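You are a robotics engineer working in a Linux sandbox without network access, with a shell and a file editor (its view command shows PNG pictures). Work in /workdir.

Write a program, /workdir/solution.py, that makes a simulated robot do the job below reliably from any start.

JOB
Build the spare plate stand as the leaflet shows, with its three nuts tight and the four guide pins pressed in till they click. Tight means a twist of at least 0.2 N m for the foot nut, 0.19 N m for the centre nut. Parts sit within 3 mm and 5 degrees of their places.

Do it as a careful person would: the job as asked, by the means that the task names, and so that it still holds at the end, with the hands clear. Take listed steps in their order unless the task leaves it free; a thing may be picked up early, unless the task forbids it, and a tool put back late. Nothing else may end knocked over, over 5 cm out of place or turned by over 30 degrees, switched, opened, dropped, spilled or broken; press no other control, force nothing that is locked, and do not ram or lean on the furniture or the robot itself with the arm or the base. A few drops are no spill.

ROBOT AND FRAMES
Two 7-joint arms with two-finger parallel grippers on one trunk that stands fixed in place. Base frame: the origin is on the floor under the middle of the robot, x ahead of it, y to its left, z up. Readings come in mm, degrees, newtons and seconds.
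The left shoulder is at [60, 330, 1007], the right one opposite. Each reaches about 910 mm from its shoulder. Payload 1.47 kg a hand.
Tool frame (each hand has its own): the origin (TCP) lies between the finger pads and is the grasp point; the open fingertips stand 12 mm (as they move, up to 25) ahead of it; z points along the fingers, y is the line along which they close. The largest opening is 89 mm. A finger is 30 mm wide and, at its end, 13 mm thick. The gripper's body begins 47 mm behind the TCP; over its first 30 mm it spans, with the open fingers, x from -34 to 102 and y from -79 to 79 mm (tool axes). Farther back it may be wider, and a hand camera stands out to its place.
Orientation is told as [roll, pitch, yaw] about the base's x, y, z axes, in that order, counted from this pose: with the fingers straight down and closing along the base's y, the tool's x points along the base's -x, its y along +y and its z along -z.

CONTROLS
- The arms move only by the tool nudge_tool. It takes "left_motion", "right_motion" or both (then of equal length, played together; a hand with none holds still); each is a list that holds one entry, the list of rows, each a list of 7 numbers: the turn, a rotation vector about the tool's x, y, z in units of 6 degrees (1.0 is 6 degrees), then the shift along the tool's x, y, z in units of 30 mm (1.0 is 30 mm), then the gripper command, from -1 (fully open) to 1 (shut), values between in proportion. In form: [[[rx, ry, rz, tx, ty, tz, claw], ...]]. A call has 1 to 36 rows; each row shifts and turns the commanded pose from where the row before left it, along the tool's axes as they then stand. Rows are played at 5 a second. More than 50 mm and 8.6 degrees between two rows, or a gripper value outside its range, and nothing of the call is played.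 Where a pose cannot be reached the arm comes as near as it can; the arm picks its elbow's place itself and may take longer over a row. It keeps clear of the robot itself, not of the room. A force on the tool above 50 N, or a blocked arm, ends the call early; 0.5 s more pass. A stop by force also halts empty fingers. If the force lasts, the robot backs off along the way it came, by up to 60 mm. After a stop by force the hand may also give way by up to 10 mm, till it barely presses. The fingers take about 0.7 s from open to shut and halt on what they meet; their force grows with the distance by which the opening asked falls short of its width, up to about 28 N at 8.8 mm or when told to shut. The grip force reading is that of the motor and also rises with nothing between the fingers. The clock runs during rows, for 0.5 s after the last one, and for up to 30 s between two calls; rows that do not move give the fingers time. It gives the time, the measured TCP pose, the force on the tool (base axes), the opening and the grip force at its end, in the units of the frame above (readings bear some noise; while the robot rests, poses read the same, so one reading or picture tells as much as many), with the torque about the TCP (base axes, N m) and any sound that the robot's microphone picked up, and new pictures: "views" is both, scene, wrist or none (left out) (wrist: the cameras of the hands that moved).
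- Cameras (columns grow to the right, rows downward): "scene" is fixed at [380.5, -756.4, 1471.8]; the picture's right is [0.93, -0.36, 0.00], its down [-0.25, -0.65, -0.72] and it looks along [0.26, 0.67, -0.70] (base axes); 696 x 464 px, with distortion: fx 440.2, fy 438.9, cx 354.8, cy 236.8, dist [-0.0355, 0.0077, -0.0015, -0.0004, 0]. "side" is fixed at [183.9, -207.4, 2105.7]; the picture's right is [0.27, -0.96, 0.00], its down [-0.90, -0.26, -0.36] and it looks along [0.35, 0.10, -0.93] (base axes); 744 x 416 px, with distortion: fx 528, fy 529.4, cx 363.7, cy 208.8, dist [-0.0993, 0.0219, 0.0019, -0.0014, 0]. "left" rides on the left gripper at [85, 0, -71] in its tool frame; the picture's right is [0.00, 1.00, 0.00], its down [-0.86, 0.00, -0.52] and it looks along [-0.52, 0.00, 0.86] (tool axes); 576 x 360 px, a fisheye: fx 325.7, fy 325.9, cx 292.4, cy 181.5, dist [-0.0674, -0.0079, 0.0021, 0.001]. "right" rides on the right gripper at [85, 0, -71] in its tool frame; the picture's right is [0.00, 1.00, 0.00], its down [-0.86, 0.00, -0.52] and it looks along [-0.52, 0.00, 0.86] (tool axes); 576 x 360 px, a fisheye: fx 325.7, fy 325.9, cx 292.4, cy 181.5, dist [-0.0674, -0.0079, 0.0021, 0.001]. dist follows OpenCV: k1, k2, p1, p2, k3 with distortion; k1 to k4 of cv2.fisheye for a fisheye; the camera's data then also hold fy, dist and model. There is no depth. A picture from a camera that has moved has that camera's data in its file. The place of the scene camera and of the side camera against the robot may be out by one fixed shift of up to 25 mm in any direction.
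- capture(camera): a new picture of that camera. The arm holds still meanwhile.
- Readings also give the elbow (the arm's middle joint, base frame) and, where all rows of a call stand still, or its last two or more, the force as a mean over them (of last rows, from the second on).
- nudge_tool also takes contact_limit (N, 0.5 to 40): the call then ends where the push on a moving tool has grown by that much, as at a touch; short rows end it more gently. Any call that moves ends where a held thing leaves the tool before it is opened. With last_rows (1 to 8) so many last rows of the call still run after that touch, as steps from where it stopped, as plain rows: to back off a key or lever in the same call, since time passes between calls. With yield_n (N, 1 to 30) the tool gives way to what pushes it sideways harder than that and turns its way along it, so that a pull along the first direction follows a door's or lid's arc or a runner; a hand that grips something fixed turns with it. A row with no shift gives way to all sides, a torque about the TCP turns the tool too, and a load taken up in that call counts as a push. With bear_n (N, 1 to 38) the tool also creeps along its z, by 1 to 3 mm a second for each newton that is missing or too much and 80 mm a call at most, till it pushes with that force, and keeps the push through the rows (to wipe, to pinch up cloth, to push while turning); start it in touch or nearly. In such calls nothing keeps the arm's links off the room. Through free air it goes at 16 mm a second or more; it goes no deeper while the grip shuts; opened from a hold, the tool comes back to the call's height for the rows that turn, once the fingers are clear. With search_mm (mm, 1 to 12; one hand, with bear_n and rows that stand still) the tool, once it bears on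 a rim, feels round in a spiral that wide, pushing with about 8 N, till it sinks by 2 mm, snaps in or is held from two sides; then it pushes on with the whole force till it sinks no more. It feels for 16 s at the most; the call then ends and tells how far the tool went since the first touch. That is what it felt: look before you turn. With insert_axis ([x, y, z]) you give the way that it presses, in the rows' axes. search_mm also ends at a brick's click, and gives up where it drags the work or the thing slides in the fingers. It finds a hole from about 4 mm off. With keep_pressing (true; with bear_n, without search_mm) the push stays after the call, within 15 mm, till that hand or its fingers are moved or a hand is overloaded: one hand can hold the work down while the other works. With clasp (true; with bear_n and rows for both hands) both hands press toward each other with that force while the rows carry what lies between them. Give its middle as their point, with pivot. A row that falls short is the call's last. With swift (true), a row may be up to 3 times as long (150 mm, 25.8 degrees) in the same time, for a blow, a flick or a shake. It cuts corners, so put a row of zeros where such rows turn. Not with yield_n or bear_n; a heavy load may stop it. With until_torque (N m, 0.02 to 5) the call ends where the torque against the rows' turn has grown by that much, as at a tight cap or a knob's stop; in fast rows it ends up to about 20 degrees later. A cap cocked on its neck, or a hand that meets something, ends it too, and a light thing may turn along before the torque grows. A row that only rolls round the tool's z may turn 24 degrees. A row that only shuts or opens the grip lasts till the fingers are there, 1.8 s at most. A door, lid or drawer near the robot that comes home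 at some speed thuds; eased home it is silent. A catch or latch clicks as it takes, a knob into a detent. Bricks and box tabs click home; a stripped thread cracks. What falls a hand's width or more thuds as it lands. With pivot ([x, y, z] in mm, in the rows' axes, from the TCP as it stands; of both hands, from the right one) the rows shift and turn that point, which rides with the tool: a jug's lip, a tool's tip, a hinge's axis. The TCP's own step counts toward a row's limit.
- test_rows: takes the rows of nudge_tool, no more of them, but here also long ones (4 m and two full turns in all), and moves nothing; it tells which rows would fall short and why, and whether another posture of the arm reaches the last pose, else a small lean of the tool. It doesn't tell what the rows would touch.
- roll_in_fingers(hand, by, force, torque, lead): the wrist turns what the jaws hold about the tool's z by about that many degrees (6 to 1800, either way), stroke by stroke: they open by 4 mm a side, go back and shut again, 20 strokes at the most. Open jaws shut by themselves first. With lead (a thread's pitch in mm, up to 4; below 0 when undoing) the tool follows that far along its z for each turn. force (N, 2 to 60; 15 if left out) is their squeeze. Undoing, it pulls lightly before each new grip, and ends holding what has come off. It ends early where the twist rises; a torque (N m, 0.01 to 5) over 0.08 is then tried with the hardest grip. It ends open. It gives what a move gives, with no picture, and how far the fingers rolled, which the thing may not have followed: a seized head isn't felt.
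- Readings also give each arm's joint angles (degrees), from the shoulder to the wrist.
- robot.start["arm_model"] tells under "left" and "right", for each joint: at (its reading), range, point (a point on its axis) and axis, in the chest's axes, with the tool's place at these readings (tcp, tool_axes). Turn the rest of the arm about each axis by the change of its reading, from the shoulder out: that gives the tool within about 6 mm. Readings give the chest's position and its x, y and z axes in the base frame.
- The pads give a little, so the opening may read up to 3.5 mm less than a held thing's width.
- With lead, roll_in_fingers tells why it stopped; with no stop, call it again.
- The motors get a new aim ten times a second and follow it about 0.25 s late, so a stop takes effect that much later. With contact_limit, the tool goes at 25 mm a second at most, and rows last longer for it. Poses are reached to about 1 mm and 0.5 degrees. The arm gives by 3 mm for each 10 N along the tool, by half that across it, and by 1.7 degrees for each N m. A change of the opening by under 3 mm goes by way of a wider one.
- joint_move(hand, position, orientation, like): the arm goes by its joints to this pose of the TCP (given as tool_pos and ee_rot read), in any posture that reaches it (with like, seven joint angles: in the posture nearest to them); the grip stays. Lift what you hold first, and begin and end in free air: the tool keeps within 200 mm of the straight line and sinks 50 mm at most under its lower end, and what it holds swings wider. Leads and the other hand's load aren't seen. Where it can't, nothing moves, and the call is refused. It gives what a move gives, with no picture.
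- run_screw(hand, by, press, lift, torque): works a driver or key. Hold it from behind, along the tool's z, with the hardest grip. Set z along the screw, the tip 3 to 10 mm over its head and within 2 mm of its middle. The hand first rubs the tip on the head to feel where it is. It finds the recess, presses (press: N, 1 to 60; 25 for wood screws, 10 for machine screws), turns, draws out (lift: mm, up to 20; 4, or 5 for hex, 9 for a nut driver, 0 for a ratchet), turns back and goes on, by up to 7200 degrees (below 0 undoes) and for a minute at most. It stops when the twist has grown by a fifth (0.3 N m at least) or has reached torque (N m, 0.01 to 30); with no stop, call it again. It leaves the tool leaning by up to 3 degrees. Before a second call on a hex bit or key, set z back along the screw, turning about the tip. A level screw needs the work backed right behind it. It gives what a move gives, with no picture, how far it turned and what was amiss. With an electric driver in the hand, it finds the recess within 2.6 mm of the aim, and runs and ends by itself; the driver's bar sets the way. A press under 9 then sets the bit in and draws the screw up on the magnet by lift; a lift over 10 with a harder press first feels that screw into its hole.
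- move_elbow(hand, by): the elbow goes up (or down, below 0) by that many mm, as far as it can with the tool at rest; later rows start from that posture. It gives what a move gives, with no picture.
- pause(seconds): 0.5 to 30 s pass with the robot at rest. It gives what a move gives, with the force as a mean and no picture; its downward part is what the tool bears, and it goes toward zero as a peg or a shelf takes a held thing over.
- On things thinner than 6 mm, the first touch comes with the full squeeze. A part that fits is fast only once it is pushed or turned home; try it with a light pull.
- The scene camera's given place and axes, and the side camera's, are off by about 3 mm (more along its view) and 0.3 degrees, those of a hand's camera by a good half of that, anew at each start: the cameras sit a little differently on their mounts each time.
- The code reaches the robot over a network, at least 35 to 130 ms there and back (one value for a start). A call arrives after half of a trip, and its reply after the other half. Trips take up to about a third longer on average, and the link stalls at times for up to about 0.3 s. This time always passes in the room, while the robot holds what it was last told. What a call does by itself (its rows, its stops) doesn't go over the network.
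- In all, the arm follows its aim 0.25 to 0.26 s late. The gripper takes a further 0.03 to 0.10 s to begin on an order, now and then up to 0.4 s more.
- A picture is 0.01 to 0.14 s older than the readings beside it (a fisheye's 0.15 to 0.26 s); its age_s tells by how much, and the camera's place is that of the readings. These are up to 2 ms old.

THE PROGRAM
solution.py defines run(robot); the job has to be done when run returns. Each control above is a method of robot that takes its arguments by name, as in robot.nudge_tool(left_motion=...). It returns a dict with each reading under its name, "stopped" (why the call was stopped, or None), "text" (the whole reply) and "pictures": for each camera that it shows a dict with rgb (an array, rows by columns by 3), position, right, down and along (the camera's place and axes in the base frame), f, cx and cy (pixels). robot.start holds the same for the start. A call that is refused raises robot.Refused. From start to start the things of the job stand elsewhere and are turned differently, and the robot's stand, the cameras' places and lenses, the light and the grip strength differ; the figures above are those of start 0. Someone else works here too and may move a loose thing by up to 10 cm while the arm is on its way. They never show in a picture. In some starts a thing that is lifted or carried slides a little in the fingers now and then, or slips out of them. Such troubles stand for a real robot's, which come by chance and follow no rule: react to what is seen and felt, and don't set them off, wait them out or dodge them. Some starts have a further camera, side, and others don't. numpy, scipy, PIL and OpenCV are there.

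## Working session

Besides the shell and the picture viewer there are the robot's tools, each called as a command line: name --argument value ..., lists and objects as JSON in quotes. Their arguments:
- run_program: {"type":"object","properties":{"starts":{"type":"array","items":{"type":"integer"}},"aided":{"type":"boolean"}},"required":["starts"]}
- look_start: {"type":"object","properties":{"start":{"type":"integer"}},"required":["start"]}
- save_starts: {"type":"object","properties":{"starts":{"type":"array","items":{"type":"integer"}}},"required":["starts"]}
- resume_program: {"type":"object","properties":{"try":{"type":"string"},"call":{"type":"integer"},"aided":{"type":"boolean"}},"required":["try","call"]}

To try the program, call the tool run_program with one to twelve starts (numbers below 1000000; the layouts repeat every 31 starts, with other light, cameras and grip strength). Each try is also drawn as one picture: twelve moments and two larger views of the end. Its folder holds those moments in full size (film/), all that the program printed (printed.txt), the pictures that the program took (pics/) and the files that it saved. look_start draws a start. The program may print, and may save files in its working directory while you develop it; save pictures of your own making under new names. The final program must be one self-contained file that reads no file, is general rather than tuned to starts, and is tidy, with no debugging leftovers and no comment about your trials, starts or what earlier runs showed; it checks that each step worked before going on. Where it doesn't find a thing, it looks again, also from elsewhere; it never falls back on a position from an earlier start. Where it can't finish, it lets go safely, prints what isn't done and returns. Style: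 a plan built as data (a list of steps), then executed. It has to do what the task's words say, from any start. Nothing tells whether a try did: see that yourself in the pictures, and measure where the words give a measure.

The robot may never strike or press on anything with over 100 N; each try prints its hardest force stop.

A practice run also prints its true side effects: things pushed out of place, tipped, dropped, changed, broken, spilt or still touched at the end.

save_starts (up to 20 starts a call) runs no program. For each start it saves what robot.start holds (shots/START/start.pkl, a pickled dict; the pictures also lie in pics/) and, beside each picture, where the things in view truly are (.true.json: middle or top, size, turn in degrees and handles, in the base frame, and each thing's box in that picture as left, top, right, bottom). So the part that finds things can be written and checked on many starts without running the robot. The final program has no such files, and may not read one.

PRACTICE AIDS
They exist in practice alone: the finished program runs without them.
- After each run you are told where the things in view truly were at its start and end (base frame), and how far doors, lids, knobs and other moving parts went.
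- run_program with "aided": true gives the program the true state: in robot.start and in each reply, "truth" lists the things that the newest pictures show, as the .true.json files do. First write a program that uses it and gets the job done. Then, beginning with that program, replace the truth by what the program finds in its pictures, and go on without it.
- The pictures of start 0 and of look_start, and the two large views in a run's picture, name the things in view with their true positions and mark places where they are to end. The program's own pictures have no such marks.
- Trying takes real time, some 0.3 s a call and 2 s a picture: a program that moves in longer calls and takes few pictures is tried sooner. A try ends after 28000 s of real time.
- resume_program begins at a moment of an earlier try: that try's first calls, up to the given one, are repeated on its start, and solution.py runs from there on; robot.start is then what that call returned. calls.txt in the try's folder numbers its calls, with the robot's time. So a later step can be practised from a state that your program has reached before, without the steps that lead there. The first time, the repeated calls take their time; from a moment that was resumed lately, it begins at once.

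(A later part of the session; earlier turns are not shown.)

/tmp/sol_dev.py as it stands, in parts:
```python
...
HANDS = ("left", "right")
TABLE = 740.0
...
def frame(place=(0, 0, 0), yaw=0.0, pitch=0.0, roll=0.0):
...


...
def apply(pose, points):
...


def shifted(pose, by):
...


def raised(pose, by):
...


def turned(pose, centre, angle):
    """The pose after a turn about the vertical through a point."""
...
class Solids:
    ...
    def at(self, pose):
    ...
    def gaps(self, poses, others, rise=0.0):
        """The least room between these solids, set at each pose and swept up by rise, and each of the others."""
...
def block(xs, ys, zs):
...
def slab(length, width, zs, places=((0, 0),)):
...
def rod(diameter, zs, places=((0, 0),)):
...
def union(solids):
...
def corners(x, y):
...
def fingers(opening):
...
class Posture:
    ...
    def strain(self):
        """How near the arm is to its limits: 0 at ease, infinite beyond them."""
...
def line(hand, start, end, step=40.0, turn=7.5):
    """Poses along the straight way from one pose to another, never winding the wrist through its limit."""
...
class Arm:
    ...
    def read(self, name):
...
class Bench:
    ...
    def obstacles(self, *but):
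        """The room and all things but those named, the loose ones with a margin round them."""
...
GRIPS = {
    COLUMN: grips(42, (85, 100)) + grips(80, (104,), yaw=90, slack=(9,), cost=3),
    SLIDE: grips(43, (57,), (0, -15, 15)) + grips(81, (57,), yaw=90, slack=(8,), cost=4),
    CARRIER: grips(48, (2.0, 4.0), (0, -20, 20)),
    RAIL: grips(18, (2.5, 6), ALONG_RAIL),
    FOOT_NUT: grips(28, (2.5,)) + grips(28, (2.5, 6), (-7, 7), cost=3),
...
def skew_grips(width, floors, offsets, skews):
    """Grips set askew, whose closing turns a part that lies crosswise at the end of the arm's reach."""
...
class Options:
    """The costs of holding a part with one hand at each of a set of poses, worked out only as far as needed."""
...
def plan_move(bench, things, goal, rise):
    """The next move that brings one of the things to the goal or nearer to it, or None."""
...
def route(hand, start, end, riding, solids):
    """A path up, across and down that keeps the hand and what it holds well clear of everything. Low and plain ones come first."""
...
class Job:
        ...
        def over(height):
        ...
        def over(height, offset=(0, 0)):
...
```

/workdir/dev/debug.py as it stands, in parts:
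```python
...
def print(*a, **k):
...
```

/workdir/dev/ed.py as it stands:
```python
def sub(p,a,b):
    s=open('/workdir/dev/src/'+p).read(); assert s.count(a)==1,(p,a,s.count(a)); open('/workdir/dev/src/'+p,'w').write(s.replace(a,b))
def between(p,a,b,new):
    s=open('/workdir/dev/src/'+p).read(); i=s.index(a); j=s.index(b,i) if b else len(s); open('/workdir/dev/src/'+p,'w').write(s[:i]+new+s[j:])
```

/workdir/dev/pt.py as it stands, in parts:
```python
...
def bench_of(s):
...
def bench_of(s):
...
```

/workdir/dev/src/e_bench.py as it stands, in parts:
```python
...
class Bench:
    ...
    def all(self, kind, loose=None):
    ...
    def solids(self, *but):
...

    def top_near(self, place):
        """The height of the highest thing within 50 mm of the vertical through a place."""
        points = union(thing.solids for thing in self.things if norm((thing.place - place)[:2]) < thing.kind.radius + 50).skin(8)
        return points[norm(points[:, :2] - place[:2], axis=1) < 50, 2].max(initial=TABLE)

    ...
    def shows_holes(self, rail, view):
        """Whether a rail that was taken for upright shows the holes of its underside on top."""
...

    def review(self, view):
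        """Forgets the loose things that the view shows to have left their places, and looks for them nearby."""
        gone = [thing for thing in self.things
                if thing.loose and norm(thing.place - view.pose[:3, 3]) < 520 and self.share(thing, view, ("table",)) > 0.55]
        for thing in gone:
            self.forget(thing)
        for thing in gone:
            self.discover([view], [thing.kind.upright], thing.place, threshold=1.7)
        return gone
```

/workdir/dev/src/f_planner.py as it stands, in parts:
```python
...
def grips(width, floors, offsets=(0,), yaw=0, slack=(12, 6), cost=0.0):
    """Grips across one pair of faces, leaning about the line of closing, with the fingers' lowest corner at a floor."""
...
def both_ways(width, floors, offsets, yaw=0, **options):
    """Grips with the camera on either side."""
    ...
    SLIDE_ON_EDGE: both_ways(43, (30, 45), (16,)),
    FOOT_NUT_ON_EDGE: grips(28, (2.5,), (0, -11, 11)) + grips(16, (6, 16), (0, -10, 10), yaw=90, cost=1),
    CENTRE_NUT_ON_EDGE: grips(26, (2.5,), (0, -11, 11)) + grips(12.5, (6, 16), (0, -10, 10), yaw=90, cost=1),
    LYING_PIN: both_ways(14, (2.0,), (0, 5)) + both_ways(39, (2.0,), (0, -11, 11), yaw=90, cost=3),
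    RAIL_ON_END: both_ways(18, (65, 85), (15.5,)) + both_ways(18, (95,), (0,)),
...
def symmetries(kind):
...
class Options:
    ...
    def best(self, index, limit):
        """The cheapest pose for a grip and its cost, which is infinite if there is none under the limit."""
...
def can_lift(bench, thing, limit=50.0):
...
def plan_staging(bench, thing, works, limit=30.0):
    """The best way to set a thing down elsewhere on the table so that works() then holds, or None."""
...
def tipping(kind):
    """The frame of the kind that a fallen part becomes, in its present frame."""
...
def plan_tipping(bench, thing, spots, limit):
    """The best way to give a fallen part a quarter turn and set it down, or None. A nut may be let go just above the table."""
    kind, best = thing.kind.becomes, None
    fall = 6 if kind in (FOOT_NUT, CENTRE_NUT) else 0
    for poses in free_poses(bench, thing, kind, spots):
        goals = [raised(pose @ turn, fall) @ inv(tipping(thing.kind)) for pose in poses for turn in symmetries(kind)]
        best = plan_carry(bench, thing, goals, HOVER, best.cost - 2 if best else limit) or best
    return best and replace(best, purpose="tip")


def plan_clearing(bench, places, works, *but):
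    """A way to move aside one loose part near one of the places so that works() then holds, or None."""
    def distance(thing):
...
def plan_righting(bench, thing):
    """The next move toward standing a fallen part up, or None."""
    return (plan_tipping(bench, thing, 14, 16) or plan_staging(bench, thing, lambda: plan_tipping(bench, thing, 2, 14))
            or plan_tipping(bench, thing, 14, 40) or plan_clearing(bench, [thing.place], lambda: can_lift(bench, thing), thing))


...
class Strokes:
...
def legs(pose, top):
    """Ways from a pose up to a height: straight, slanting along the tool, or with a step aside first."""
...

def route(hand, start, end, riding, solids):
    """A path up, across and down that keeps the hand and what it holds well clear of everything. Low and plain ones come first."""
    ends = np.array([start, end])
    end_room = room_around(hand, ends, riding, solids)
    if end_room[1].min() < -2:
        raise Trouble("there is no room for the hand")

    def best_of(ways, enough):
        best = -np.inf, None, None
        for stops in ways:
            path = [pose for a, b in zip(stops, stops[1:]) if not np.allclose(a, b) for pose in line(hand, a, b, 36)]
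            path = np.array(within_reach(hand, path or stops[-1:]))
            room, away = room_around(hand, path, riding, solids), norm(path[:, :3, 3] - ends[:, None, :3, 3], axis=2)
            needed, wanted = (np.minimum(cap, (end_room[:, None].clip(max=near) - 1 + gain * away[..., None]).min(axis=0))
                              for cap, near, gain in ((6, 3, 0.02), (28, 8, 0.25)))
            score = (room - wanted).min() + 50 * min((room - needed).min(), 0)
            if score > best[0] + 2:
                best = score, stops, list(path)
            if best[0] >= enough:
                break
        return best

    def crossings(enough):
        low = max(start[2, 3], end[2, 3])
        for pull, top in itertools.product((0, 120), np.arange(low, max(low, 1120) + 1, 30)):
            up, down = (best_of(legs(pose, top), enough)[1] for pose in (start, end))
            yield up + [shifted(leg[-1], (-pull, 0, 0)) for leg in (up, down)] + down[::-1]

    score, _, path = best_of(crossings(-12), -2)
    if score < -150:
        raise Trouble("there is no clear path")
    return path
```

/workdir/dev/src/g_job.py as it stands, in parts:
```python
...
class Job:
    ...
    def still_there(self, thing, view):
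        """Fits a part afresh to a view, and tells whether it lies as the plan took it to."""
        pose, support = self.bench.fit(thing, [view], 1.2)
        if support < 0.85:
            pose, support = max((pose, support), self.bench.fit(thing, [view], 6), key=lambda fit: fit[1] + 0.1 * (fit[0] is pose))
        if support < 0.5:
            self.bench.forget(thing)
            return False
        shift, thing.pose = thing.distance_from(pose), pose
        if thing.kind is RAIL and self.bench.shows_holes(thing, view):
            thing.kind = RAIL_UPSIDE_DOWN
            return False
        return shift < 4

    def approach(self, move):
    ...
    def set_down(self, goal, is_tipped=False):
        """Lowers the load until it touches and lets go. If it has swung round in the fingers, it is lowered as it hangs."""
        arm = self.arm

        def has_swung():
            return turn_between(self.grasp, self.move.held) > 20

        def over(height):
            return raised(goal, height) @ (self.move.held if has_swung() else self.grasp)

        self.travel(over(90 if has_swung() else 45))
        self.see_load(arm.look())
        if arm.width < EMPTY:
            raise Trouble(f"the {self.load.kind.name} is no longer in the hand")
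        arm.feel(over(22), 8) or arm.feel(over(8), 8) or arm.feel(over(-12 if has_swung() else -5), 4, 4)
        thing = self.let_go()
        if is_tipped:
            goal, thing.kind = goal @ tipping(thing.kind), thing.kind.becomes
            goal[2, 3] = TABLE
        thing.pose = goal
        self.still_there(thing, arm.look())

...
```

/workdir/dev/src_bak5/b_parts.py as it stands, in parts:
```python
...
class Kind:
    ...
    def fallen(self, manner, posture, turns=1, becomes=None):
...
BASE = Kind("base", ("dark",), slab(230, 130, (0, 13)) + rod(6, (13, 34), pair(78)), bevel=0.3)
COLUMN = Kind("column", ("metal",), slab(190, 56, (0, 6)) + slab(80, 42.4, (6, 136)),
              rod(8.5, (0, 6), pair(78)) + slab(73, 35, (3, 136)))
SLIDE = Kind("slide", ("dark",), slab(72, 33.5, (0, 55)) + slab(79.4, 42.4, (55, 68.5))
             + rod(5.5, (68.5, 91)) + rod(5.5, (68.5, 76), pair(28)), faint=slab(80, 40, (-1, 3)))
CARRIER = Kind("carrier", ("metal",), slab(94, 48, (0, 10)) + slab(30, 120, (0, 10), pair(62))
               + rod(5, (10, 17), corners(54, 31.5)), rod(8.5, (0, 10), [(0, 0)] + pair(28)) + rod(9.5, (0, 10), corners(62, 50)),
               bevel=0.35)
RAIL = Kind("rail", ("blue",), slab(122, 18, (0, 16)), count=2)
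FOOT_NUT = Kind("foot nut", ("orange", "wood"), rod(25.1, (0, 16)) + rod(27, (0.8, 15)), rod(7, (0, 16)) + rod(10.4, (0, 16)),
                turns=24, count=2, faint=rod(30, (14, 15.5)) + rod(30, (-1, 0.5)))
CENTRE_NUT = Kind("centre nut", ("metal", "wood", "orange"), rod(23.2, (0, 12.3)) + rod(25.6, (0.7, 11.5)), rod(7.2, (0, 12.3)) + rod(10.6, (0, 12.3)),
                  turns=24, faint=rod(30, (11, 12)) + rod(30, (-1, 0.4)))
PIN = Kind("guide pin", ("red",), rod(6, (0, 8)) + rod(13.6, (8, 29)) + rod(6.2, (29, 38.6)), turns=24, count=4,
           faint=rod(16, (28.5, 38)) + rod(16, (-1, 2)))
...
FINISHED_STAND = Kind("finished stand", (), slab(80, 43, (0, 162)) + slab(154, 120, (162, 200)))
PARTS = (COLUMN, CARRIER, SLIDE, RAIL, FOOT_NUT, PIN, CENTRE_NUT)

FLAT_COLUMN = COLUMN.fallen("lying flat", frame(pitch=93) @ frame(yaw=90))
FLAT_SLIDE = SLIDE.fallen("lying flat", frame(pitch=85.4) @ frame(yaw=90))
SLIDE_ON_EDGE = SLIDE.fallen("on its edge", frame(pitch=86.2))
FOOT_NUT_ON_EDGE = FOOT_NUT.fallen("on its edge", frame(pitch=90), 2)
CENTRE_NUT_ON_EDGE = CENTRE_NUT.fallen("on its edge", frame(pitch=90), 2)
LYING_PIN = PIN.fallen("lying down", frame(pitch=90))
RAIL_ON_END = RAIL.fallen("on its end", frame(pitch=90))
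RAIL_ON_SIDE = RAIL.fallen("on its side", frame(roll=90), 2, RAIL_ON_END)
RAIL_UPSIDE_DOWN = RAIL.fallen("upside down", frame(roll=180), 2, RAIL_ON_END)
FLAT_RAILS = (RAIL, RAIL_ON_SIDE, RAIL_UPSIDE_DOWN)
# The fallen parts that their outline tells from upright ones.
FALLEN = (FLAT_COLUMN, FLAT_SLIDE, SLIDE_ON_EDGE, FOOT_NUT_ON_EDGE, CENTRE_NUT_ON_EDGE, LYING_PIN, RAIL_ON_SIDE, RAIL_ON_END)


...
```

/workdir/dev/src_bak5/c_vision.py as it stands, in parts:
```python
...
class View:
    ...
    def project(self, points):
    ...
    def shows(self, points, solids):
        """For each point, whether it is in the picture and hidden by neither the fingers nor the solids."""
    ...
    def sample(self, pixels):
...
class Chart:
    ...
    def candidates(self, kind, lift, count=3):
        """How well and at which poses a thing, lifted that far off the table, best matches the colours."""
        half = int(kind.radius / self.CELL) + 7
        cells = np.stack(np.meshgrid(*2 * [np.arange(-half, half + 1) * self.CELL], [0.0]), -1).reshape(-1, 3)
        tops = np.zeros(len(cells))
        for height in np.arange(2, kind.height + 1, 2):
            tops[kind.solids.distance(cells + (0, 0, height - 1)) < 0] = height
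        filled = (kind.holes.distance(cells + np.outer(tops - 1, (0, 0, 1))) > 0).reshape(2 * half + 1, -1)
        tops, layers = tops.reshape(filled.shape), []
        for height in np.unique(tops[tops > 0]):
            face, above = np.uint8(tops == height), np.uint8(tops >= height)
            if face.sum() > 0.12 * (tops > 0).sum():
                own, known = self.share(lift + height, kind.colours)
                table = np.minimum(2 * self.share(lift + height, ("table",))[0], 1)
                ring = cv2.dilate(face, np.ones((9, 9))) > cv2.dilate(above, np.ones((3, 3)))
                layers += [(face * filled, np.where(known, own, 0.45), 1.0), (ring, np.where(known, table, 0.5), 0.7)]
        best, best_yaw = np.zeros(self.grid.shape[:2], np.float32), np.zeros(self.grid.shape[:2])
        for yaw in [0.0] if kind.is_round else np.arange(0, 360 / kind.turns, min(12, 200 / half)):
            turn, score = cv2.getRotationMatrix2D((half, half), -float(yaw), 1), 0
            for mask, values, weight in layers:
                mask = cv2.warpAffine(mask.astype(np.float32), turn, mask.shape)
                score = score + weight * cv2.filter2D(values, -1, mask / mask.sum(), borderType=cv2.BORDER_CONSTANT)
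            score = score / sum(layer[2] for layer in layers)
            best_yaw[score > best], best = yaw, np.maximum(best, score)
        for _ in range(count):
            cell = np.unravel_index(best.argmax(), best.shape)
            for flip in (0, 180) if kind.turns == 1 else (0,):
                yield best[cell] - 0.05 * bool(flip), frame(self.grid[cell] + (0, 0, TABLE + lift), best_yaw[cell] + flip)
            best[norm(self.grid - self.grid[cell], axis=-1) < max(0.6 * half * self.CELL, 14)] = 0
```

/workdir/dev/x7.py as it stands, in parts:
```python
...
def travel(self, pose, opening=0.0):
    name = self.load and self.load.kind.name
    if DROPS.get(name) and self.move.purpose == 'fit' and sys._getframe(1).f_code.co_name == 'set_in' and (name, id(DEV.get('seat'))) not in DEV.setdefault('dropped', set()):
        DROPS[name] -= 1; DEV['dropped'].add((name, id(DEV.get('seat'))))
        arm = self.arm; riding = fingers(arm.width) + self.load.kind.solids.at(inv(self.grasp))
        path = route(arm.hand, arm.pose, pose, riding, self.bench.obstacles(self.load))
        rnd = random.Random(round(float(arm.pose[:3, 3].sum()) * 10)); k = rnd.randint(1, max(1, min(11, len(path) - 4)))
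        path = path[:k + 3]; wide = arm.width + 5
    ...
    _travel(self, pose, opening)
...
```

View /tmp/a.png

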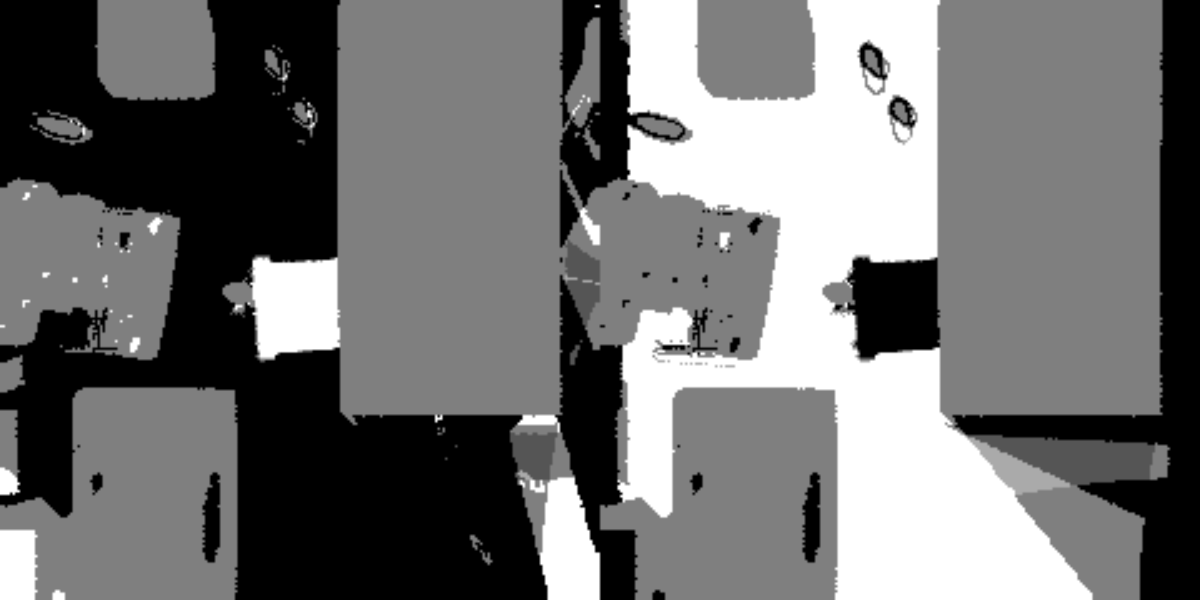

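```bash
cd /workdir; python - <<'E'
exec(open('dev/ed.py').read())
sub('c_vision.py','''            for flip in (0, 180) if kind.turns == 1 else (0,):
                yield best[cell] - 0.05 * bool(flip), frame(self.grid[cell] + (0, 0, TABLE + lift), best_yaw[cell] + flip)
''','''            pose = frame(self.grid[cell] + (0, 0, TABLE + lift), best_yaw[cell])
            for flip in (0, 180) if kind.turns == 1 else (0,):
                yield best[cell] - 0.05 * bool(flip), turned(pose, apply(pose, cells[tops.ravel() > 0].mean(axis=0)), flip)
''')
sub('b_parts.py','''FOOT_NUT_ON_EDGE = FOOT_NUT.fallen("on its edge", frame(pitch=90), 2)
CENTRE_NUT_ON_EDGE = CENTRE_NUT.fallen("on its edge", frame(pitch=90), 2)
''','''FOOT_NUT_ON_EDGE = FOOT_NUT.fallen("on its edge", frame(pitch=90))
CENTRE_NUT_ON_EDGE = CENTRE_NUT.fallen("on its edge", frame(pitch=90))
FOOT_NUT_UPSIDE_DOWN = FOOT_NUT.fallen("upside down", frame(pitch=180), 24, FOOT_NUT_ON_EDGE)
CENTRE_NUT_UPSIDE_DOWN = CENTRE_NUT.fallen("upside down", frame(pitch=180), 24, CENTRE_NUT_ON_EDGE)
''')
sub('b_parts.py','''FLAT_RAILS = (RAIL, RAIL_ON_SIDE, RAIL_UPSIDE_DOWN)
''','''FLAT_RAILS = (RAIL, RAIL_ON_SIDE, RAIL_UPSIDE_DOWN)
OTHER_WAY_UP = {RAIL: RAIL_UPSIDE_DOWN, FOOT_NUT: FOOT_NUT_UPSIDE_DOWN, FOOT_NUT_UPSIDE_DOWN: FOOT_NUT,
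                CENTRE_NUT: CENTRE_NUT_UPSIDE_DOWN, CENTRE_NUT_UPSIDE_DOWN: CENTRE_NUT}
''')
sub('b_parts.py','''PARTS = (COLUMN, CARRIER, SLIDE, RAIL, FOOT_NUT, PIN, CENTRE_NUT)
''','''PARTS = (COLUMN, CARRIER, SLIDE, RAIL, FOOT_NUT, PIN, CENTRE_NUT)
NUTS = (FOOT_NUT, CENTRE_NUT)
''')
sub('b_parts.py','rod(7, (0, 16)) + rod(10.4, (0, 16))','rod(7, (0, 16)) + rod(10.4, (8, 16))')
sub('b_parts.py','rod(7.2, (0, 12.3)) + rod(10.6, (0, 12.3))','rod(7.2, (0, 12.3)) + rod(10.6, (6, 12.3))')
sub('e_bench.py','''    def review(self, view):''','''    def shows_wrong_face(self, nut, view):
        """Whether a nut shows another face than expected. Only its top has a brass ring round the hole."""
        pose, circle = nut.pose @ nut.kind.posture, np.array([frame(yaw=yaw)[:3, 0] for yaw in range(0, 360, 15)])
        eye = apply(inv(pose), view.pose[:3, 3])
        top_shows = eye[2] > 0
        middle = np.array([0, 0, nut.kind.upright.height + 0.2 if top_shows else -0.2])
        points = apply(pose, middle + np.array([4.5 * circle, 8 * circle]))
        if abs(eye[2]) < 0.45 * norm(eye) or not view.shows(points[0], self.solids(nut)).all():
            return False
        colours = 2 * np.log(view.sample(view.project(points)))
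        ring, face = np.median(colours[..., ::2] - colours[..., 1:2], axis=1)
        return (norm(ring - face) > 0.08) != top_shows

    def turn_over(self, thing, view):
        """Turns a rail or a nut over in the model if the view shows that it lies the other way. Returns whether it did."""
        if not (thing.kind is RAIL and self.shows_holes(thing, view) or thing.kind.upright in NUTS and self.shows_wrong_face(thing, view)):
            return False
        if thing.kind in OTHER_WAY_UP:
            thing.kind = OTHER_WAY_UP[thing.kind]
        else:
            thing.pose = thing.pose @ frame(yaw=180)
        return True

    def review(self, view):''')
sub('g_job.py','''        if thing.kind is RAIL and self.bench.shows_holes(thing, view):
            thing.kind = RAIL_UPSIDE_DOWN
            return False
        return shift < 4
''','''        return not self.bench.turn_over(thing, view) and shift < 4
''')
sub('g_job.py','''            goal, thing.kind = goal @ tipping(thing.kind), thing.kind.becomes
            goal[2, 3] = TABLE
''','''            goal = max(goal @ symmetries(thing.kind) @ tipping(thing.kind), key=lambda pose: pose[2, 2])
            thing.kind, goal[2, 3] = thing.kind.becomes, TABLE
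''')
sub('f_planner.py','''    FOOT_NUT_ON_EDGE: grips(28, (2.5,), (0, -11, 11)) + grips(16, (6, 16), (0, -10, 10), yaw=90, cost=1),
    CENTRE_NUT_ON_EDGE: grips(26, (2.5,), (0, -11, 11)) + grips(12.5, (6, 16), (0, -10, 10), yaw=90, cost=1),
''','''    FOOT_NUT_ON_EDGE: both_ways(28, (2.5,), (0, -11, 11)) + both_ways(16, (6, 16), (0, -10, 10), yaw=90, cost=1),
    CENTRE_NUT_ON_EDGE: both_ways(26, (2.5,), (0, -11, 11)) + both_ways(12.5, (6, 16), (0, -10, 10), yaw=90, cost=1),
    FOOT_NUT_UPSIDE_DOWN: grips(28, (2.5,), (0, -7, 7)),
    CENTRE_NUT_UPSIDE_DOWN: grips(26, (2.5,), (0, -7, 7)),
''')
sub('f_planner.py','fall = 6 if kind in (FOOT_NUT, CENTRE_NUT) else 0','fall = 6 if kind in NUTS else 0')
sub('f_planner.py','''    return (plan_tipping(bench, thing, 14, 16) or plan_staging(bench, thing, lambda: plan_tipping(bench, thing, 2, 14))
            or plan_tipping(bench, thing, 14, 40) or plan_clearing(bench, [thing.place], lambda: can_lift(bench, thing), thing))
''','''    if not can_lift(bench, thing):
        return plan_clearing(bench, [thing.place], lambda: can_lift(bench, thing), thing)
    return (plan_tipping(bench, thing, 14, 16) or plan_staging(bench, thing, lambda: plan_tipping(bench, thing, 2, 14))
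            or plan_tipping(bench, thing, 14, 40))
''')
E
cat dev/pt.py | head -40; cat > dev/m1.py <<'E'
# where can a dropped part not be lifted?   m1.py KIND N
UPTO='f'; exec(open('/workdir/dev/pt.py').read())
KINDS={k.name:k for k in list(globals().values()) if isinstance(k,Kind)}
def built(s,upto):
    b=bench_of(s); B=b.all(BASE)[0].pose
    SE=[(COLUMN,(0,0,13)),(FOOT_NUT,(78,0,19)),(FOOT_NUT,(-78,0,19)),(SLIDE,(0,0,94)),(CARRIER,(0,0,162)),(CENTRE_NUT,(0,0,172)),(RAIL,(0,31.5,172)),(RAIL,(0,-31.5,172))]+[(PIN,(x,y,164)) for x,y in corners(62,50)]
    for k,o in SE[:upto]:
        t=b.all(k,True)[0]; t.pose=B@frame(o); t.loose=False
    return b,B@frame(SE[upto][1])
def scatter(k,rng):
    """a plausible landing place: along the way from pick to seat, bounced a bit, stopped by what it meets"""
    s=int(rng.integers(31)); b,goal=built(s,dict({PIN:8,CENTRE_NUT:5,FOOT_NUT:1,RAIL:6,SLIDE:3,COLUMN:0,CARRIER:4})[k.upright]+int(rng.integers(k.count)))
    t=b.all(k.upright,True); t=t[rng.integers(len(t))]; p=t.place+(goal[:3,3]-t.place)*rng.uniform(0,1); p[2]=TABLE; p[:2]+=rng.normal(0,25,2)
    t.kind=k; others=b.solids(t); yaw=rng.uniform(0,360); d=frame(yaw=rng.uniform(0,360))[:3,0]
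    def free(p): return k.solids.gaps(frame(p,yaw)[None],others).min()>0.2
    if not free(p):
        p=p+(0,0,13.3)
        if not free(p) or np.abs(apply(inv(b.all(BASE)[0].pose),p)[:2]/(115,65)).max()>1: return scatter(k,rng)
    for i in range(int(rng.exponential(50))):
        if not free(p+d) or p[2]>TABLE and np.abs(apply(inv(b.all(BASE)[0].pose),p+d)[:2]/(115,65)).max()>1: break
        p=p+d
    if not b.xs[0]<p[0]<b.xs[1]: return scatter(k,rng)
    t.pose=frame(p,yaw); return s,b,t,goal
if __name__=='__main__':
    rng=np.random.default_rng(1)
    for name in sys.argv[2:]:
        k=KINDS[name]; bad=0; t0=time.time()
        for i in range(int(sys.argv[1])):
            s,b,t,goal=scatter(k,rng)
            if not can_lift(b,t):
                bad+=1; near=sorted((round(k.solids.gaps(t.pose[None],o.solids).min()),o.kind.name) for o in b.things if o is not t)[:3]
                print(' ',name,s,(t.place-b.all(BASE)[0].place).round(),near,flush=True)
        print(name,bad,'of',sys.argv[1],'%.0fs'%(time.time()-t0),flush=True)
E
export OMP_NUM_THREADS=1; (timeout 500 python dev/m1.py 80 'guide pin lying down' 'centre nut' > /tmp/m0.txt 2>&1 & timeout 500 python dev/m1.py 50 rail 'foot nut' 'slide lying flat' 'column lying flat' > /tmp/m1.txt 2>&1; wait); cat /tmp/m0.txt /tmp/m1.txt
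```

```text
import sys; sys.path.insert(0,'/workdir/dev'); sys.path.insert(0,'/workdir')
from load import load; load(globals().get('UPTO','z'))
from sol_dev import *
import time,os
os.chdir('/workdir')
from tt import truth
np.set_printoptions(precision=1,suppress=True,linewidth=170)
names={'stand base':BASE,'stand column':COLUMN,'stand slide':SLIDE,'nest carrier':CARRIER,'nest rail':RAIL,'foot nut':FOOT_NUT,'centre nut':CENTRE_NUT,'guide pin':PIN,'parts holder':HOLDER,'wooden rest':REST,'leaflet':LEAFLET}
def bench_of(s):
    b=Bench(); tr=truth(s); B=[t for t in tr if t['name']=='stand base'][0]['centre']
    if not any(t['name']=='leaflet' for t in tr): tr.append(dict(name='leaflet',centre=[B[0]+254,B[1]-290,0],foot_top_z=[740],yaw=-90))
    if not any(t['name']=='parts holder' for t in tr): tr.append(dict(name='parts holder',centre=[B[0],B[1]-405,0],foot_top_z=[740],yaw=-90))
    for t in tr:
        if t['name'] in names:
            k=names[t['name']]; z=t['centre'][2]-8.5 if k is CARRIER else 740
            b.things.append(Thing(k,frame(t['centre'][:2]+[z],0 if k.is_round else t['yaw']),k not in(BASE,LEAFLET)))
    b.xs=(B[0]-130,B[0]+370); b.ys=(B[1]-580,B[1]+480)
    b.room+=block((b.xs[1],b.xs[1]+200),(-1500,1500),(0,2000)); b.things.append(Thing(LEAFLET_BOARD,b.all(LEAFLET)[0].pose,False))
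    return b
_bench_of=bench_of
def bench_of(s):
    b=_bench_of(s); c=b.all(CARRIER)[0]; t=[t for t in truth(s) if t['name']=='nest carrier'][0]
    if t['tilt']:
        from scipy.optimize import linprog
        pts=CARRIER.solids.skin(1.5); pts=pts[pts[:,2]<0.01]; w=apply(c.pose,pts); w[:,2]=746
        h=np.where(b.all(REST)[0].solids.distance(w)<0,12.0,0)
        r=linprog([1,0,0],A_ub=-np.c_[np.ones(len(pts)),pts[:,:2]],b_ub=-h,bounds=[(None,None)]*3).x
        c.pose=frame([*t['centre'][:2],740+r[0]],t['yaw'],-np.degrees(r[1]),np.degrees(r[2])); c.pose[:2,3]-=8.5*c.pose[:2,2]
        b.note=(t['tilt'],round(np.degrees(np.hypot(*r[1:])),1),t['centre'][2],round(748.5+r[0],1))
    return b
  guide pin lying down 28 [-49. -32.  13.] [(0, 'base'), (5, 'column'), (39, 'foot nut')]
  guide pin lying down 7 [ 37. -49.  13.] [(0, 'base'), (1, 'column'), (16, 'foot nut')]
  guide pin lying down 15 [  -8. -249.    0.] [(1, 'wooden rest'), (94, 'parts holder'), (114, 'base')]
  guide pin lying down 14 [  20. -134.    0.] [(3, 'base'), (23, 'column'), (33, 'foot nut')]
  guide pin lying down 24 [  68. -127.    0.] [(0, 'base'), (38, 'column'), (58, 'foot nut')]
  guide pin lying down 17 [  32. -133.    0.] [(0, 'base'), (19, 'wooden rest'), (21, 'column')]
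  guide pin lying down 2 [-43. -39.  13.] [(0, 'base'), (1, 'column'), (25, 'foot nut')]
  guide pin lying down 21 [ 61. -47.  13.] [(0, 'base'), (13, 'column'), (37, 'foot nut')]
  guide pin lying down 12 [ 65. -21.  13.] [(0, 'base'), (21, 'column'), (52, 'foot nut')]
  guide pin lying down 0 [64. 38. 13.] [(0, 'base'), (28, 'column'), (47, 'foot nut')]
  guide pin lying down 6 [ -41. -190.    0.] [(6, 'wooden rest'), (61, 'base'), (82, 'column')]
  guide pin lying down 7 [ -68. -379.    0.] [(9, 'parts holder'), (85, 'wooden rest'), (208, 'leaflet')]
  guide pin lying down 25 [ -24. -226.    0.] [(1, 'wooden rest'), (97, 'base'), (117, 'column')]
  guide pin lying down 1 [-47.  41.  13.] [(0, 'base'), (0, 'column'), (33, 'foot nut')]
  guide pin lying down 10 [90.  8.  0.] [(9, 'base'), (46, 'column'), (87, 'foot nut')]
  guide pin lying down 3 [124. -96.   0.] [(14, 'leaflet'), (14, "leaflet's board"), (38, 'base')]
guide pin lying down 16 of 80 142s
  centre nut 17 [57. -4. 13.] [(0, 'base'), (16, 'column'), (61, 'foot nut')]
  centre nut 16 [ 42. -22.  13.] [(0, 'base'), (1, 'column'), (37, 'foot nut')]
  centre nut 3 [41. 14. 13.] [(0, 'base'), (0, 'column'), (43, 'foot nut')]
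  centre nut 15 [42. 62. 13.] [(0, 'base'), (1, 'column'), (17, 'foot nut')]
  centre nut 9 [ 41. -36.  13.] [(0, 'base'), (0, 'column'), (22, 'foot nut')]
  centre nut 27 [-86. -81.   0.] [(1, 'guide pin'), (8, 'base'), (39, 'column')]
  centre nut 24 [78. 96.  0.] [(0, 'base'), (32, 'column'), (49, 'foot nut')]
  centre nut 15 [88. 85.  0.] [(10, 'base'), (41, 'column'), (51, 'rail')]
  centre nut 12 [45. 12. 13.] [(0, 'base'), (4, 'column'), (47, 'foot nut')]
  centre nut 12 [41. 12. 13.] [(0, 'base'), (0, 'column'), (46, 'foot nut')]
  centre nut 7 [59. -4. 13.] [(0, 'base'), (19, 'column'), (63, 'foot nut')]
  centre nut 24 [78. 92.  0.] [(0, 'base'), (32, 'column'), (48, 'foot nut')]
  centre nut 24 [41. 31. 13.] [(0, 'base'), (0, 'column'), (30, 'foot nut')]
  centre nut 12 [65. 26. 13.] [(0, 'base'), (24, 'column'), (50, 'foot nut')]
centre nut 14 of 80 209s
  rail 11 [  4. 133.   0.] [(0, 'base'), (25, 'column'), (33, 'foot nut')]
rail 1 of 50 24s
  foot nut 3 [250. 121.   0.] [(50, 'slide'), (165, 'base'), (181, 'leaflet')]
  foot nut 29 [42. -2. 13.] [(0, 'base'), (1, 'column'), (120, 'leaflet')]
  foot nut 3 [79. 13.  0.] [(0, 'base'), (31, 'column'), (47, 'slide')]
  foot nut 16 [  58. -129.    0.] [(1, 'base'), (9, 'carrier'), (30, 'wooden rest')]
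foot nut 4 of 50 54s
  slide lying flat 30 [326. 124.   0.] [(185, 'leaflet'), (191, 'rail'), (196, 'base')]
  slide lying flat 24 [243. 147.   0.] [(53, 'centre nut'), (133, 'base'), (164, 'leaflet')]
  slide lying flat 6 [ 16. 181.   0.] [(1, 'rail'), (16, 'base'), (38, 'column')]
  slide lying flat 30 [367. 121.   0.] [(180, 'leaflet'), (233, 'rail'), (235, "leaflet's board")]
  slide lying flat 1 [260. 336.   0.] [(138, 'rail'), (222, 'centre nut'), (235, 'base')]
  slide lying flat 4 [276. 196.   0.] [(161, 'base'), (175, 'rail'), (202, 'column')]
  slide lying flat 1 [278. 186.   0.] [(0, 'rail'), (122, 'centre nut'), (159, 'base')]
  slide lying flat 4 [256. 158.   0.] [(145, 'base'), (175, 'rail'), (176, 'leaflet')]
slide lying flat 8 of 50 11s
  column lying flat 4 [240. 328.   0.] [(28, 'slide'), (111, 'rail'), (188, 'foot nut')]
  column lying flat 12 [225. 335.   0.] [(93, 'foot nut'), (108, 'rail'), (154, 'slide')]
  column lying flat 29 [103. 231.   0.] [(0, 'slide'), (10, 'base'), (31, 'foot nut')]
column lying flat 3 of 50 9s
```

```bash
cd /workdir; cat > dev/m2.py <<'E'
import sys; A=sys.argv[1:]; __name__='x'
exec(open('/workdir/dev/m1.py').read())
import sol_dev,collections
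def pick(b,t,choices,rise):
    best=np.inf
    for hand in HANDS:
        o=Options(hand,choices,t.pose@symmetries(t.kind),b.obstacles(t),rise,t.solids)
        for i in np.argsort(o.strain.min(axis=1)):
            if not np.isfinite(o.strain[i].min()): break
            c=o.best(i,50)[1]
            if np.isfinite(c): return True
    return False
EXTRA={'guide pin lying down':dict(ends=both_ways(14,(2.,),(-19,-11,11,19),slack=(8,4)),skew=[replace(g,pose=frame(yaw=y)@g.pose) for g in skew_grips(14,(2,),(0,-10,10),(15,30,45)) for y in (0,180)]),
 'centre nut':dict(ends=grips(26,(2.5,6),(-11,11),slack=(8,4))),'foot nut':dict(ends=grips(28,(2.5,9),(-11,11),slack=(8,4))),
 'slide lying flat':dict(ends=both_ways(80,(8,16,25),(0,-20,25),slack=(9,)),length=both_ways(68.5,(8,),(-22,22),yaw=90,slack=(18,)))}
rng=np.random.default_rng(1)
for name in A[1:]:
    k=KINDS[name]; C=collections.Counter()
    for i in range(int(A[0])):
        s,b,t,goal=scatter(k,rng)
        if pick(b,t,GRIPS[k],60): continue
        r={'rise25':pick(b,t,GRIPS[k],25)}
        for n,g in EXTRA[name].items(): r[n]=pick(b,t,g,60); r[n+'25']=r[n] or pick(b,t,g,25)
        ok=[n for n in r if r[n]]; C.update(ok+['fail']+['any']*bool(ok)); print(' ',name,s,(t.place-b.all(BASE)[0].place).round(),ok,flush=True)
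    print(name,dict(C),flush=True)
E
export OMP_NUM_THREADS=1; (timeout 500 python dev/m2.py 80 'guide pin lying down' 'slide lying flat' > /tmp/m0.txt 2>&1 & timeout 500 python dev/m2.py 60 'centre nut' 'foot nut' > /tmp/m1.txt 2>&1; wait); cat /tmp/m0.txt /tmp/m1.txt
```

```text
  guide pin lying down 28 [-49. -32.  13.] ['ends25', 'skew', 'skew25']
  guide pin lying down 7 [ 37. -49.  13.] []
  guide pin lying down 15 [  -8. -249.    0.] []
  guide pin lying down 14 [  20. -134.    0.] ['ends', 'ends25', 'skew', 'skew25']
  guide pin lying down 24 [  68. -127.    0.] ['ends', 'ends25', 'skew', 'skew25']
  guide pin lying down 17 [  32. -133.    0.] ['ends', 'ends25', 'skew', 'skew25']
  guide pin lying down 2 [-43. -39.  13.] ['ends25', 'skew', 'skew25']
  guide pin lying down 21 [ 61. -47.  13.] ['skew', 'skew25']
  guide pin lying down 12 [ 65. -21.  13.] ['skew25']
  guide pin lying down 0 [64. 38. 13.] []
  guide pin lying down 6 [ -41. -190.    0.] ['ends', 'ends25', 'skew', 'skew25']
  guide pin lying down 7 [ -68. -379.    0.] ['ends', 'ends25', 'skew', 'skew25']
  guide pin lying down 25 [ -24. -226.    0.] ['ends', 'ends25', 'skew', 'skew25']
  guide pin lying down 1 [-47.  41.  13.] ['ends', 'ends25', 'skew', 'skew25']
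  guide pin lying down 10 [90.  8.  0.] ['ends25', 'skew', 'skew25']
  guide pin lying down 3 [124. -96.   0.] ['skew', 'skew25']
guide pin lying down {'ends25': 10, 'skew': 12, 'skew25': 13, 'fail': 16, 'any': 13, 'ends': 7}
  slide lying flat 3 [127. -54.   0.] []
  slide lying flat 24 [282. 158.   0.] []
  slide lying flat 4 [270. 109.   0.] []
  slide lying flat 25 [ -8. 203.   0.] ['ends', 'ends25']
  slide lying flat 24 [269. 154.   0.] []
  slide lying flat 24 [232.  30.   0.] []
  slide lying flat 15 [-30. 193.   0.] ['ends', 'ends25']
slide lying flat {'fail': 7, 'ends': 2, 'ends25': 2, 'any': 2}
  centre nut 16 [78. 78.  0.] []
  centre nut 29 [42. 49. 13.] []
  centre nut 1 [41.  9. 13.] []
  centre nut 1 [44. 17. 13.] []
  centre nut 0 [41. 29. 13.] []
  centre nut 7 [79. 10.  0.] ['ends25']
  centre nut 24 [89. 73.  0.] ['ends25']
  centre nut 13 [ 41. -62.  13.] ['ends', 'ends25']
  centre nut 12 [ 79. -17.   0.] ['ends25']
  centre nut 15 [78. 44.  0.] []
  centre nut 24 [78. 66.  0.] []
  centre nut 24 [78. 47.  0.] []
centre nut {'fail': 12, 'ends25': 4, 'any': 4, 'ends': 1}
  foot nut 30 [226.  50.   0.] ['ends', 'ends25']
  foot nut 2 [332.  71.   0.] []
  foot nut 4 [351.  24.   0.] []
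foot nut {'ends': 1, 'ends25': 1, 'fail': 3, 'any': 1}
```

```bash
cd /workdir; cat > dev/p2.py <<'E'
import sys; A=sys.argv[1:]; __name__='x'
exec(open('/workdir/dev/m1.py').read())
for s in map(int,A):
    b,_=built(s,1); B=b.all(BASE)[0].pose; out=''
    for x in (78,-78):
        goal=B@frame((x,0,19)); m=plan_move(b,b.all(FOOT_NUT,True),goal,35)
        if m.purpose!='fit': out+=' '+m.purpose; break
        t=m.thing; t0=time.time()
        path=np.array(route(m.hand,raised(t.pose@m.held,25),raised(m.goal,37)@m.held,fingers(28)+t.kind.solids.at(inv(m.held)),b.obstacles(t),*([True] if 'LOW' in os.environ else [])))
        p=apply(inv(B),(path@inv(m.held))[:,:3,3]); over=(np.abs(p[:,0])<50)&(np.abs(p[:,1])<32)
        out+=f'   {m.hand[0]} rows {len(p):2d} top {p[:,2].max():3.0f} minx {(path@inv(m.held))[:,0,3].min()-b.xs[0]:3.0f} {"MOUTH" if over.any() else "     "} {time.time()-t0:.1f}s'
        t.pose=goal; t.loose=False
    print(f'{s:2d}',out,flush=True)
E
export OMP_NUM_THREADS=1; (python dev/p2.py $(seq 0 15) > /tmp/m0.txt 2>&1 & python dev/p2.py $(seq 16 30) > /tmp/m1.txt 2>&1; wait); cat /tmp/m0.txt /tmp/m1.txt
```

```text
 0    r rows 45 top 236 minx 130 MOUTH 0.9s   l rows 18 top 146 minx 130       0.2s
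 1    r rows 16 top 236 minx 130       0.7s   l rows 13 top  56 minx  90       0.0s
 2    l rows 19 top 176 minx  96 MOUTH 0.1s   l rows 38 top 146 minx 125       0.1s
 3    r rows 45 top 236 minx  32       0.7s   l rows 17 top 116 minx 130       0.9s
 4    r rows 17 top 176 minx  74 MOUTH 0.8s   l rows 19 top 176 minx 130       0.9s
 5    r rows 41 top 296 minx   1       0.9s   l rows 12 top 146 minx 130       0.2s
 6    l rows 11 top  56 minx  31       0.0s   l rows  5 top  56 minx 130       0.0s
 7    r rows 45 top 236 minx  29 MOUTH 1.0s   l rows 39 top 236 minx 129       1.1s
 8    r rows 47 top 236 minx  36       1.1s   r rows 25 top  56 minx 130       1.0s
 9    l rows 26 top 176 minx 130 MOUTH 1.0s   l rows 21 top 206 minx 105       0.4s
10    r rows 33 top 176 minx 130       1.0s   l rows 23 top 116 minx 130       1.0s
11    l rows 21 top 236 minx 130 MOUTH 1.1s   l rows 16 top 146 minx 130       1.4s
12    l rows 37 top 176 minx  60 MOUTH 0.3s   l rows 31 top 116 minx 130       0.4s
13    r rows 15 top 236 minx 130       0.9s   l rows  9 top  86 minx 130       1.0s
14    r rows 19 top  56 minx 130       0.0s   l rows 13 top  86 minx 130       0.1s
15    r rows 45 top 236 minx 130       1.4s   l rows 10 top  56 minx 130       0.0s
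16    r rows  7 top  56 minx 130       0.0s   l rows  6 top  56 minx 130       0.0s
17    r rows 21 top  56 minx 130       0.0s   l rows 13 top  56 minx 130       0.0s
18    l rows 21 top 236 minx  30       0.6s   l rows 16 top 236 minx 130       0.8s
19    r rows 29 top  56 minx -104       0.6s   r rows 17 top 146 minx 130       0.1s
20    r rows 18 top 236 minx 130 MOUTH 0.6s   l rows 15 top  56 minx  63       0.0s
21    r rows 34 top 236 minx  22       0.6s   l rows 21 top 116 minx  80       0.7s
22    r rows 13 top  56 minx  40       0.8s   l rows 15 top  56 minx 108       0.0s
23    r rows  6 top  56 minx 130       0.0s   l rows 23 top 146 minx 130       0.3s
24    r rows  5 top  56 minx 130       0.0s   l rows 15 top  56 minx  66       0.0s
25    l rows 35 top 236 minx 130 MOUTH 1.0s   l rows  6 top  56 minx 130       0.0s
26    r rows 39 top 176 minx 121       0.2s   l rows  9 top  86 minx 130       0.9s
27    l rows 21 top 236 minx 106 MOUTH 0.8s   l rows 23 top 146 minx 111       0.2s
28    l rows 17 top 236 minx 130       0.9s   l rows 15 top  86 minx 130       0.1s
29    r rows 19 top 236 minx 110       1.5s   l rows 17 top 116 minx 130       0.9s
30    l rows 18 top 236 minx 130       0.9s   l rows  9 top  56 minx 130       2.2s
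```

```bash
cd /workdir; python - <<'E'
exec(open('dev/ed.py').read())
between('f_planner.py','def route(hand','''    ends = np.array([start, end])''','''def route(hand, start, end, riding, solids, pits=None):
    """A path that keeps the hand and what it holds well clear of everything: up, across and down, low and plain if it can be.

    With a load, pits are the places not to carry it over, and a low way round is better than a high way across.
    """
''')
sub('f_planner.py','''            score = (room - wanted).min() + 50 * min((room - needed).min(), 0)
''','''            score = (room - wanted).min() + 50 * min((room - needed).min(), 0)
            if pits:
                score -= 3 * (pits.distance(path[away.min(axis=0) > 30, :3, 3]) < 0).sum()
''')
between('f_planner.py','''    def crossings(enough):''','''    if score < -150:''','''    def ways_round():
        (x, y, _), turning = end[:3, 3], line(hand, start, end, turn=1)
        spots = sorted(itertools.product(x + np.arange(-120, 241, 60), y + np.arange(-240, 241, 60)),
                       key=lambda spot: norm(ends[:, :2, 3] - spot, axis=1).sum())
        for top, spot, pose in itertools.product((low, low + 40), spots[:36], (end, turning[len(turning) // 2])):
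            yield [start, raised(start, top - start[2, 3]), shifted(pose, (*spot, top) - pose[:3, 3]), raised(end, top - end[2, 3]), end]

    def crossings(enough):
        for pull, top in itertools.product((0, 120), np.arange(low, max(low, 1120) + 1, 30)):
            up, down = (best_of(legs(pose, top), enough)[1] for pose in (start, end))
            yield up + [shifted(leg[-1], (-pull, 0, 0)) for leg in (up, down)] + down[::-1]

    low, score = max(start[2, 3], end[2, 3]), -np.inf
    if pits and low < TABLE + 130:
        score, _, path = best_of(itertools.chain(itertools.islice(crossings(-12), 2), ways_round()), -2)
    if score < -14:
        score, _, path = best_of(crossings(-12), -2)
''')
sub('e_bench.py','''    def top_near(self, place):''','''    def pits(self):
        """The places above which a part that slipped would be lost: round the table's edge, and the column's open top."""
        (near, _), (right, left), heights = self.xs, self.ys, (0, 2000)
        found = (block((0, near + 40), (-1500, 1500), heights) + block((0, 1500), (-1500, right + 40), heights)
                 + block((0, 1500), (left - 40, 1500), heights))
        return found if self.all(SLIDE, loose=False) else found + union(
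            slab(110, 80, heights).at(column.pose) for column in self.all(COLUMN, loose=False))

    def top_near(self, place):''')
sub('g_job.py','''self.bench.obstacles(self.load))
        early''','''self.bench.obstacles(self.load), self.load and self.bench.pits())
        early''')
E
sed -i "s/\*(\[True\] if 'LOW' in os.environ else \[\])/b.pits()/" dev/p2.py; sed -i 's/self.bench.obstacles(self.load))/self.bench.obstacles(self.load), self.bench.pits())/' dev/x7.py
export OMP_NUM_THREADS=1; (python dev/p2.py $(seq 0 15) > /tmp/m0.txt 2>&1 & python dev/p2.py $(seq 16 30) > /tmp/m1.txt 2>&1; wait); cat /tmp/m0.txt /tmp/m1.txt
```

```text
 0    r rows 39 top  96 minx 130       2.7s   l rows 12 top  56 minx 130       0.3s
 1    r rows  9 top  56 minx 130       2.4s   l rows 13 top  56 minx  90       0.0s
 2    l rows 25 top 296 minx  71       3.6s   l rows 32 top  56 minx 130       3.2s
 3    r rows 43 top 176 minx  32       4.2s   l rows 15 top  56 minx 130       0.4s
 4    r rows 17 top 176 minx  74 MOUTH 3.4s   l rows 16 top  56 minx 130       0.3s
 5    r rows 37 top 176 minx -12       6.8s   l rows 10 top  56 minx 130       0.4s
 6    l rows 12 top  56 minx  31       0.1s   l rows  5 top  56 minx 130       0.0s
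 7    r rows 49 top 266 minx  49 MOUTH 4.5s   l rows 39 top 236 minx 129       4.5s
 8    r rows 45 top 176 minx  36       6.4s   r rows 26 top  56 minx 130       0.6s
 9    l rows 26 top 176 minx 130 MOUTH 4.4s   l rows 11 top  86 minx 130       2.8s
10    r rows 27 top  56 minx 130       3.5s   l rows 22 top  56 minx 130       0.2s
11    l rows 20 top  96 minx 130       2.9s   l rows 15 top  56 minx 130       2.9s
12    l rows 39 top 206 minx  52 MOUTH 4.5s   l rows 34 top  96 minx 130       3.6s
13    r rows  7 top  56 minx 130       2.4s   l rows  8 top  56 minx 130       0.3s
14    r rows 19 top  56 minx 130       0.0s   l rows 13 top  86 minx 130       0.1s
15    r rows 39 top  96 minx 130       2.2s   l rows 10 top  56 minx 130       0.0s
16    r rows  7 top  56 minx 130       0.0s   l rows  6 top  56 minx 130       0.0s
17    r rows 21 top  56 minx 130       0.0s   l rows 13 top  56 minx 130       0.0s
18    l rows 27 top 326 minx  34       6.9s   l rows 12 top  96 minx 130       2.7s
19    r rows 31 top 176 minx -24       6.1s   r rows 14 top  56 minx 130       0.4s
20    r rows 16 top  96 minx 130       2.5s   l rows 15 top  56 minx  63       0.0s
21    r rows 28 top 116 minx  22       5.5s   l rows 19 top  56 minx  80       0.1s
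22    r rows 16 top  56 minx  40       0.2s   l rows 15 top  56 minx 108       0.0s
23    r rows  6 top  56 minx 130       0.0s   l rows 20 top  56 minx 130       0.1s
24    r rows  5 top  56 minx 130       0.0s   l rows 15 top  56 minx  66       0.0s
25    l rows 29 top  96 minx 130       3.3s   l rows  6 top  56 minx 130       0.0s
26    r rows 32 top  56 minx 130       3.3s   l rows  9 top  56 minx 130       0.2s
27    l rows 21 top 236 minx 106 MOUTH 3.4s   l rows 27 top  96 minx 130       3.3s
28    l rows 13 top  96 minx 130       2.8s   l rows 15 top  86 minx 130       0.1s
29    r rows 10 top  56 minx 130       2.7s   l rows 20 top  96 minx  70       2.0s
30    l rows 14 top  96 minx 130       2.5s   l rows  9 top  56 minx 130       2.9s
```

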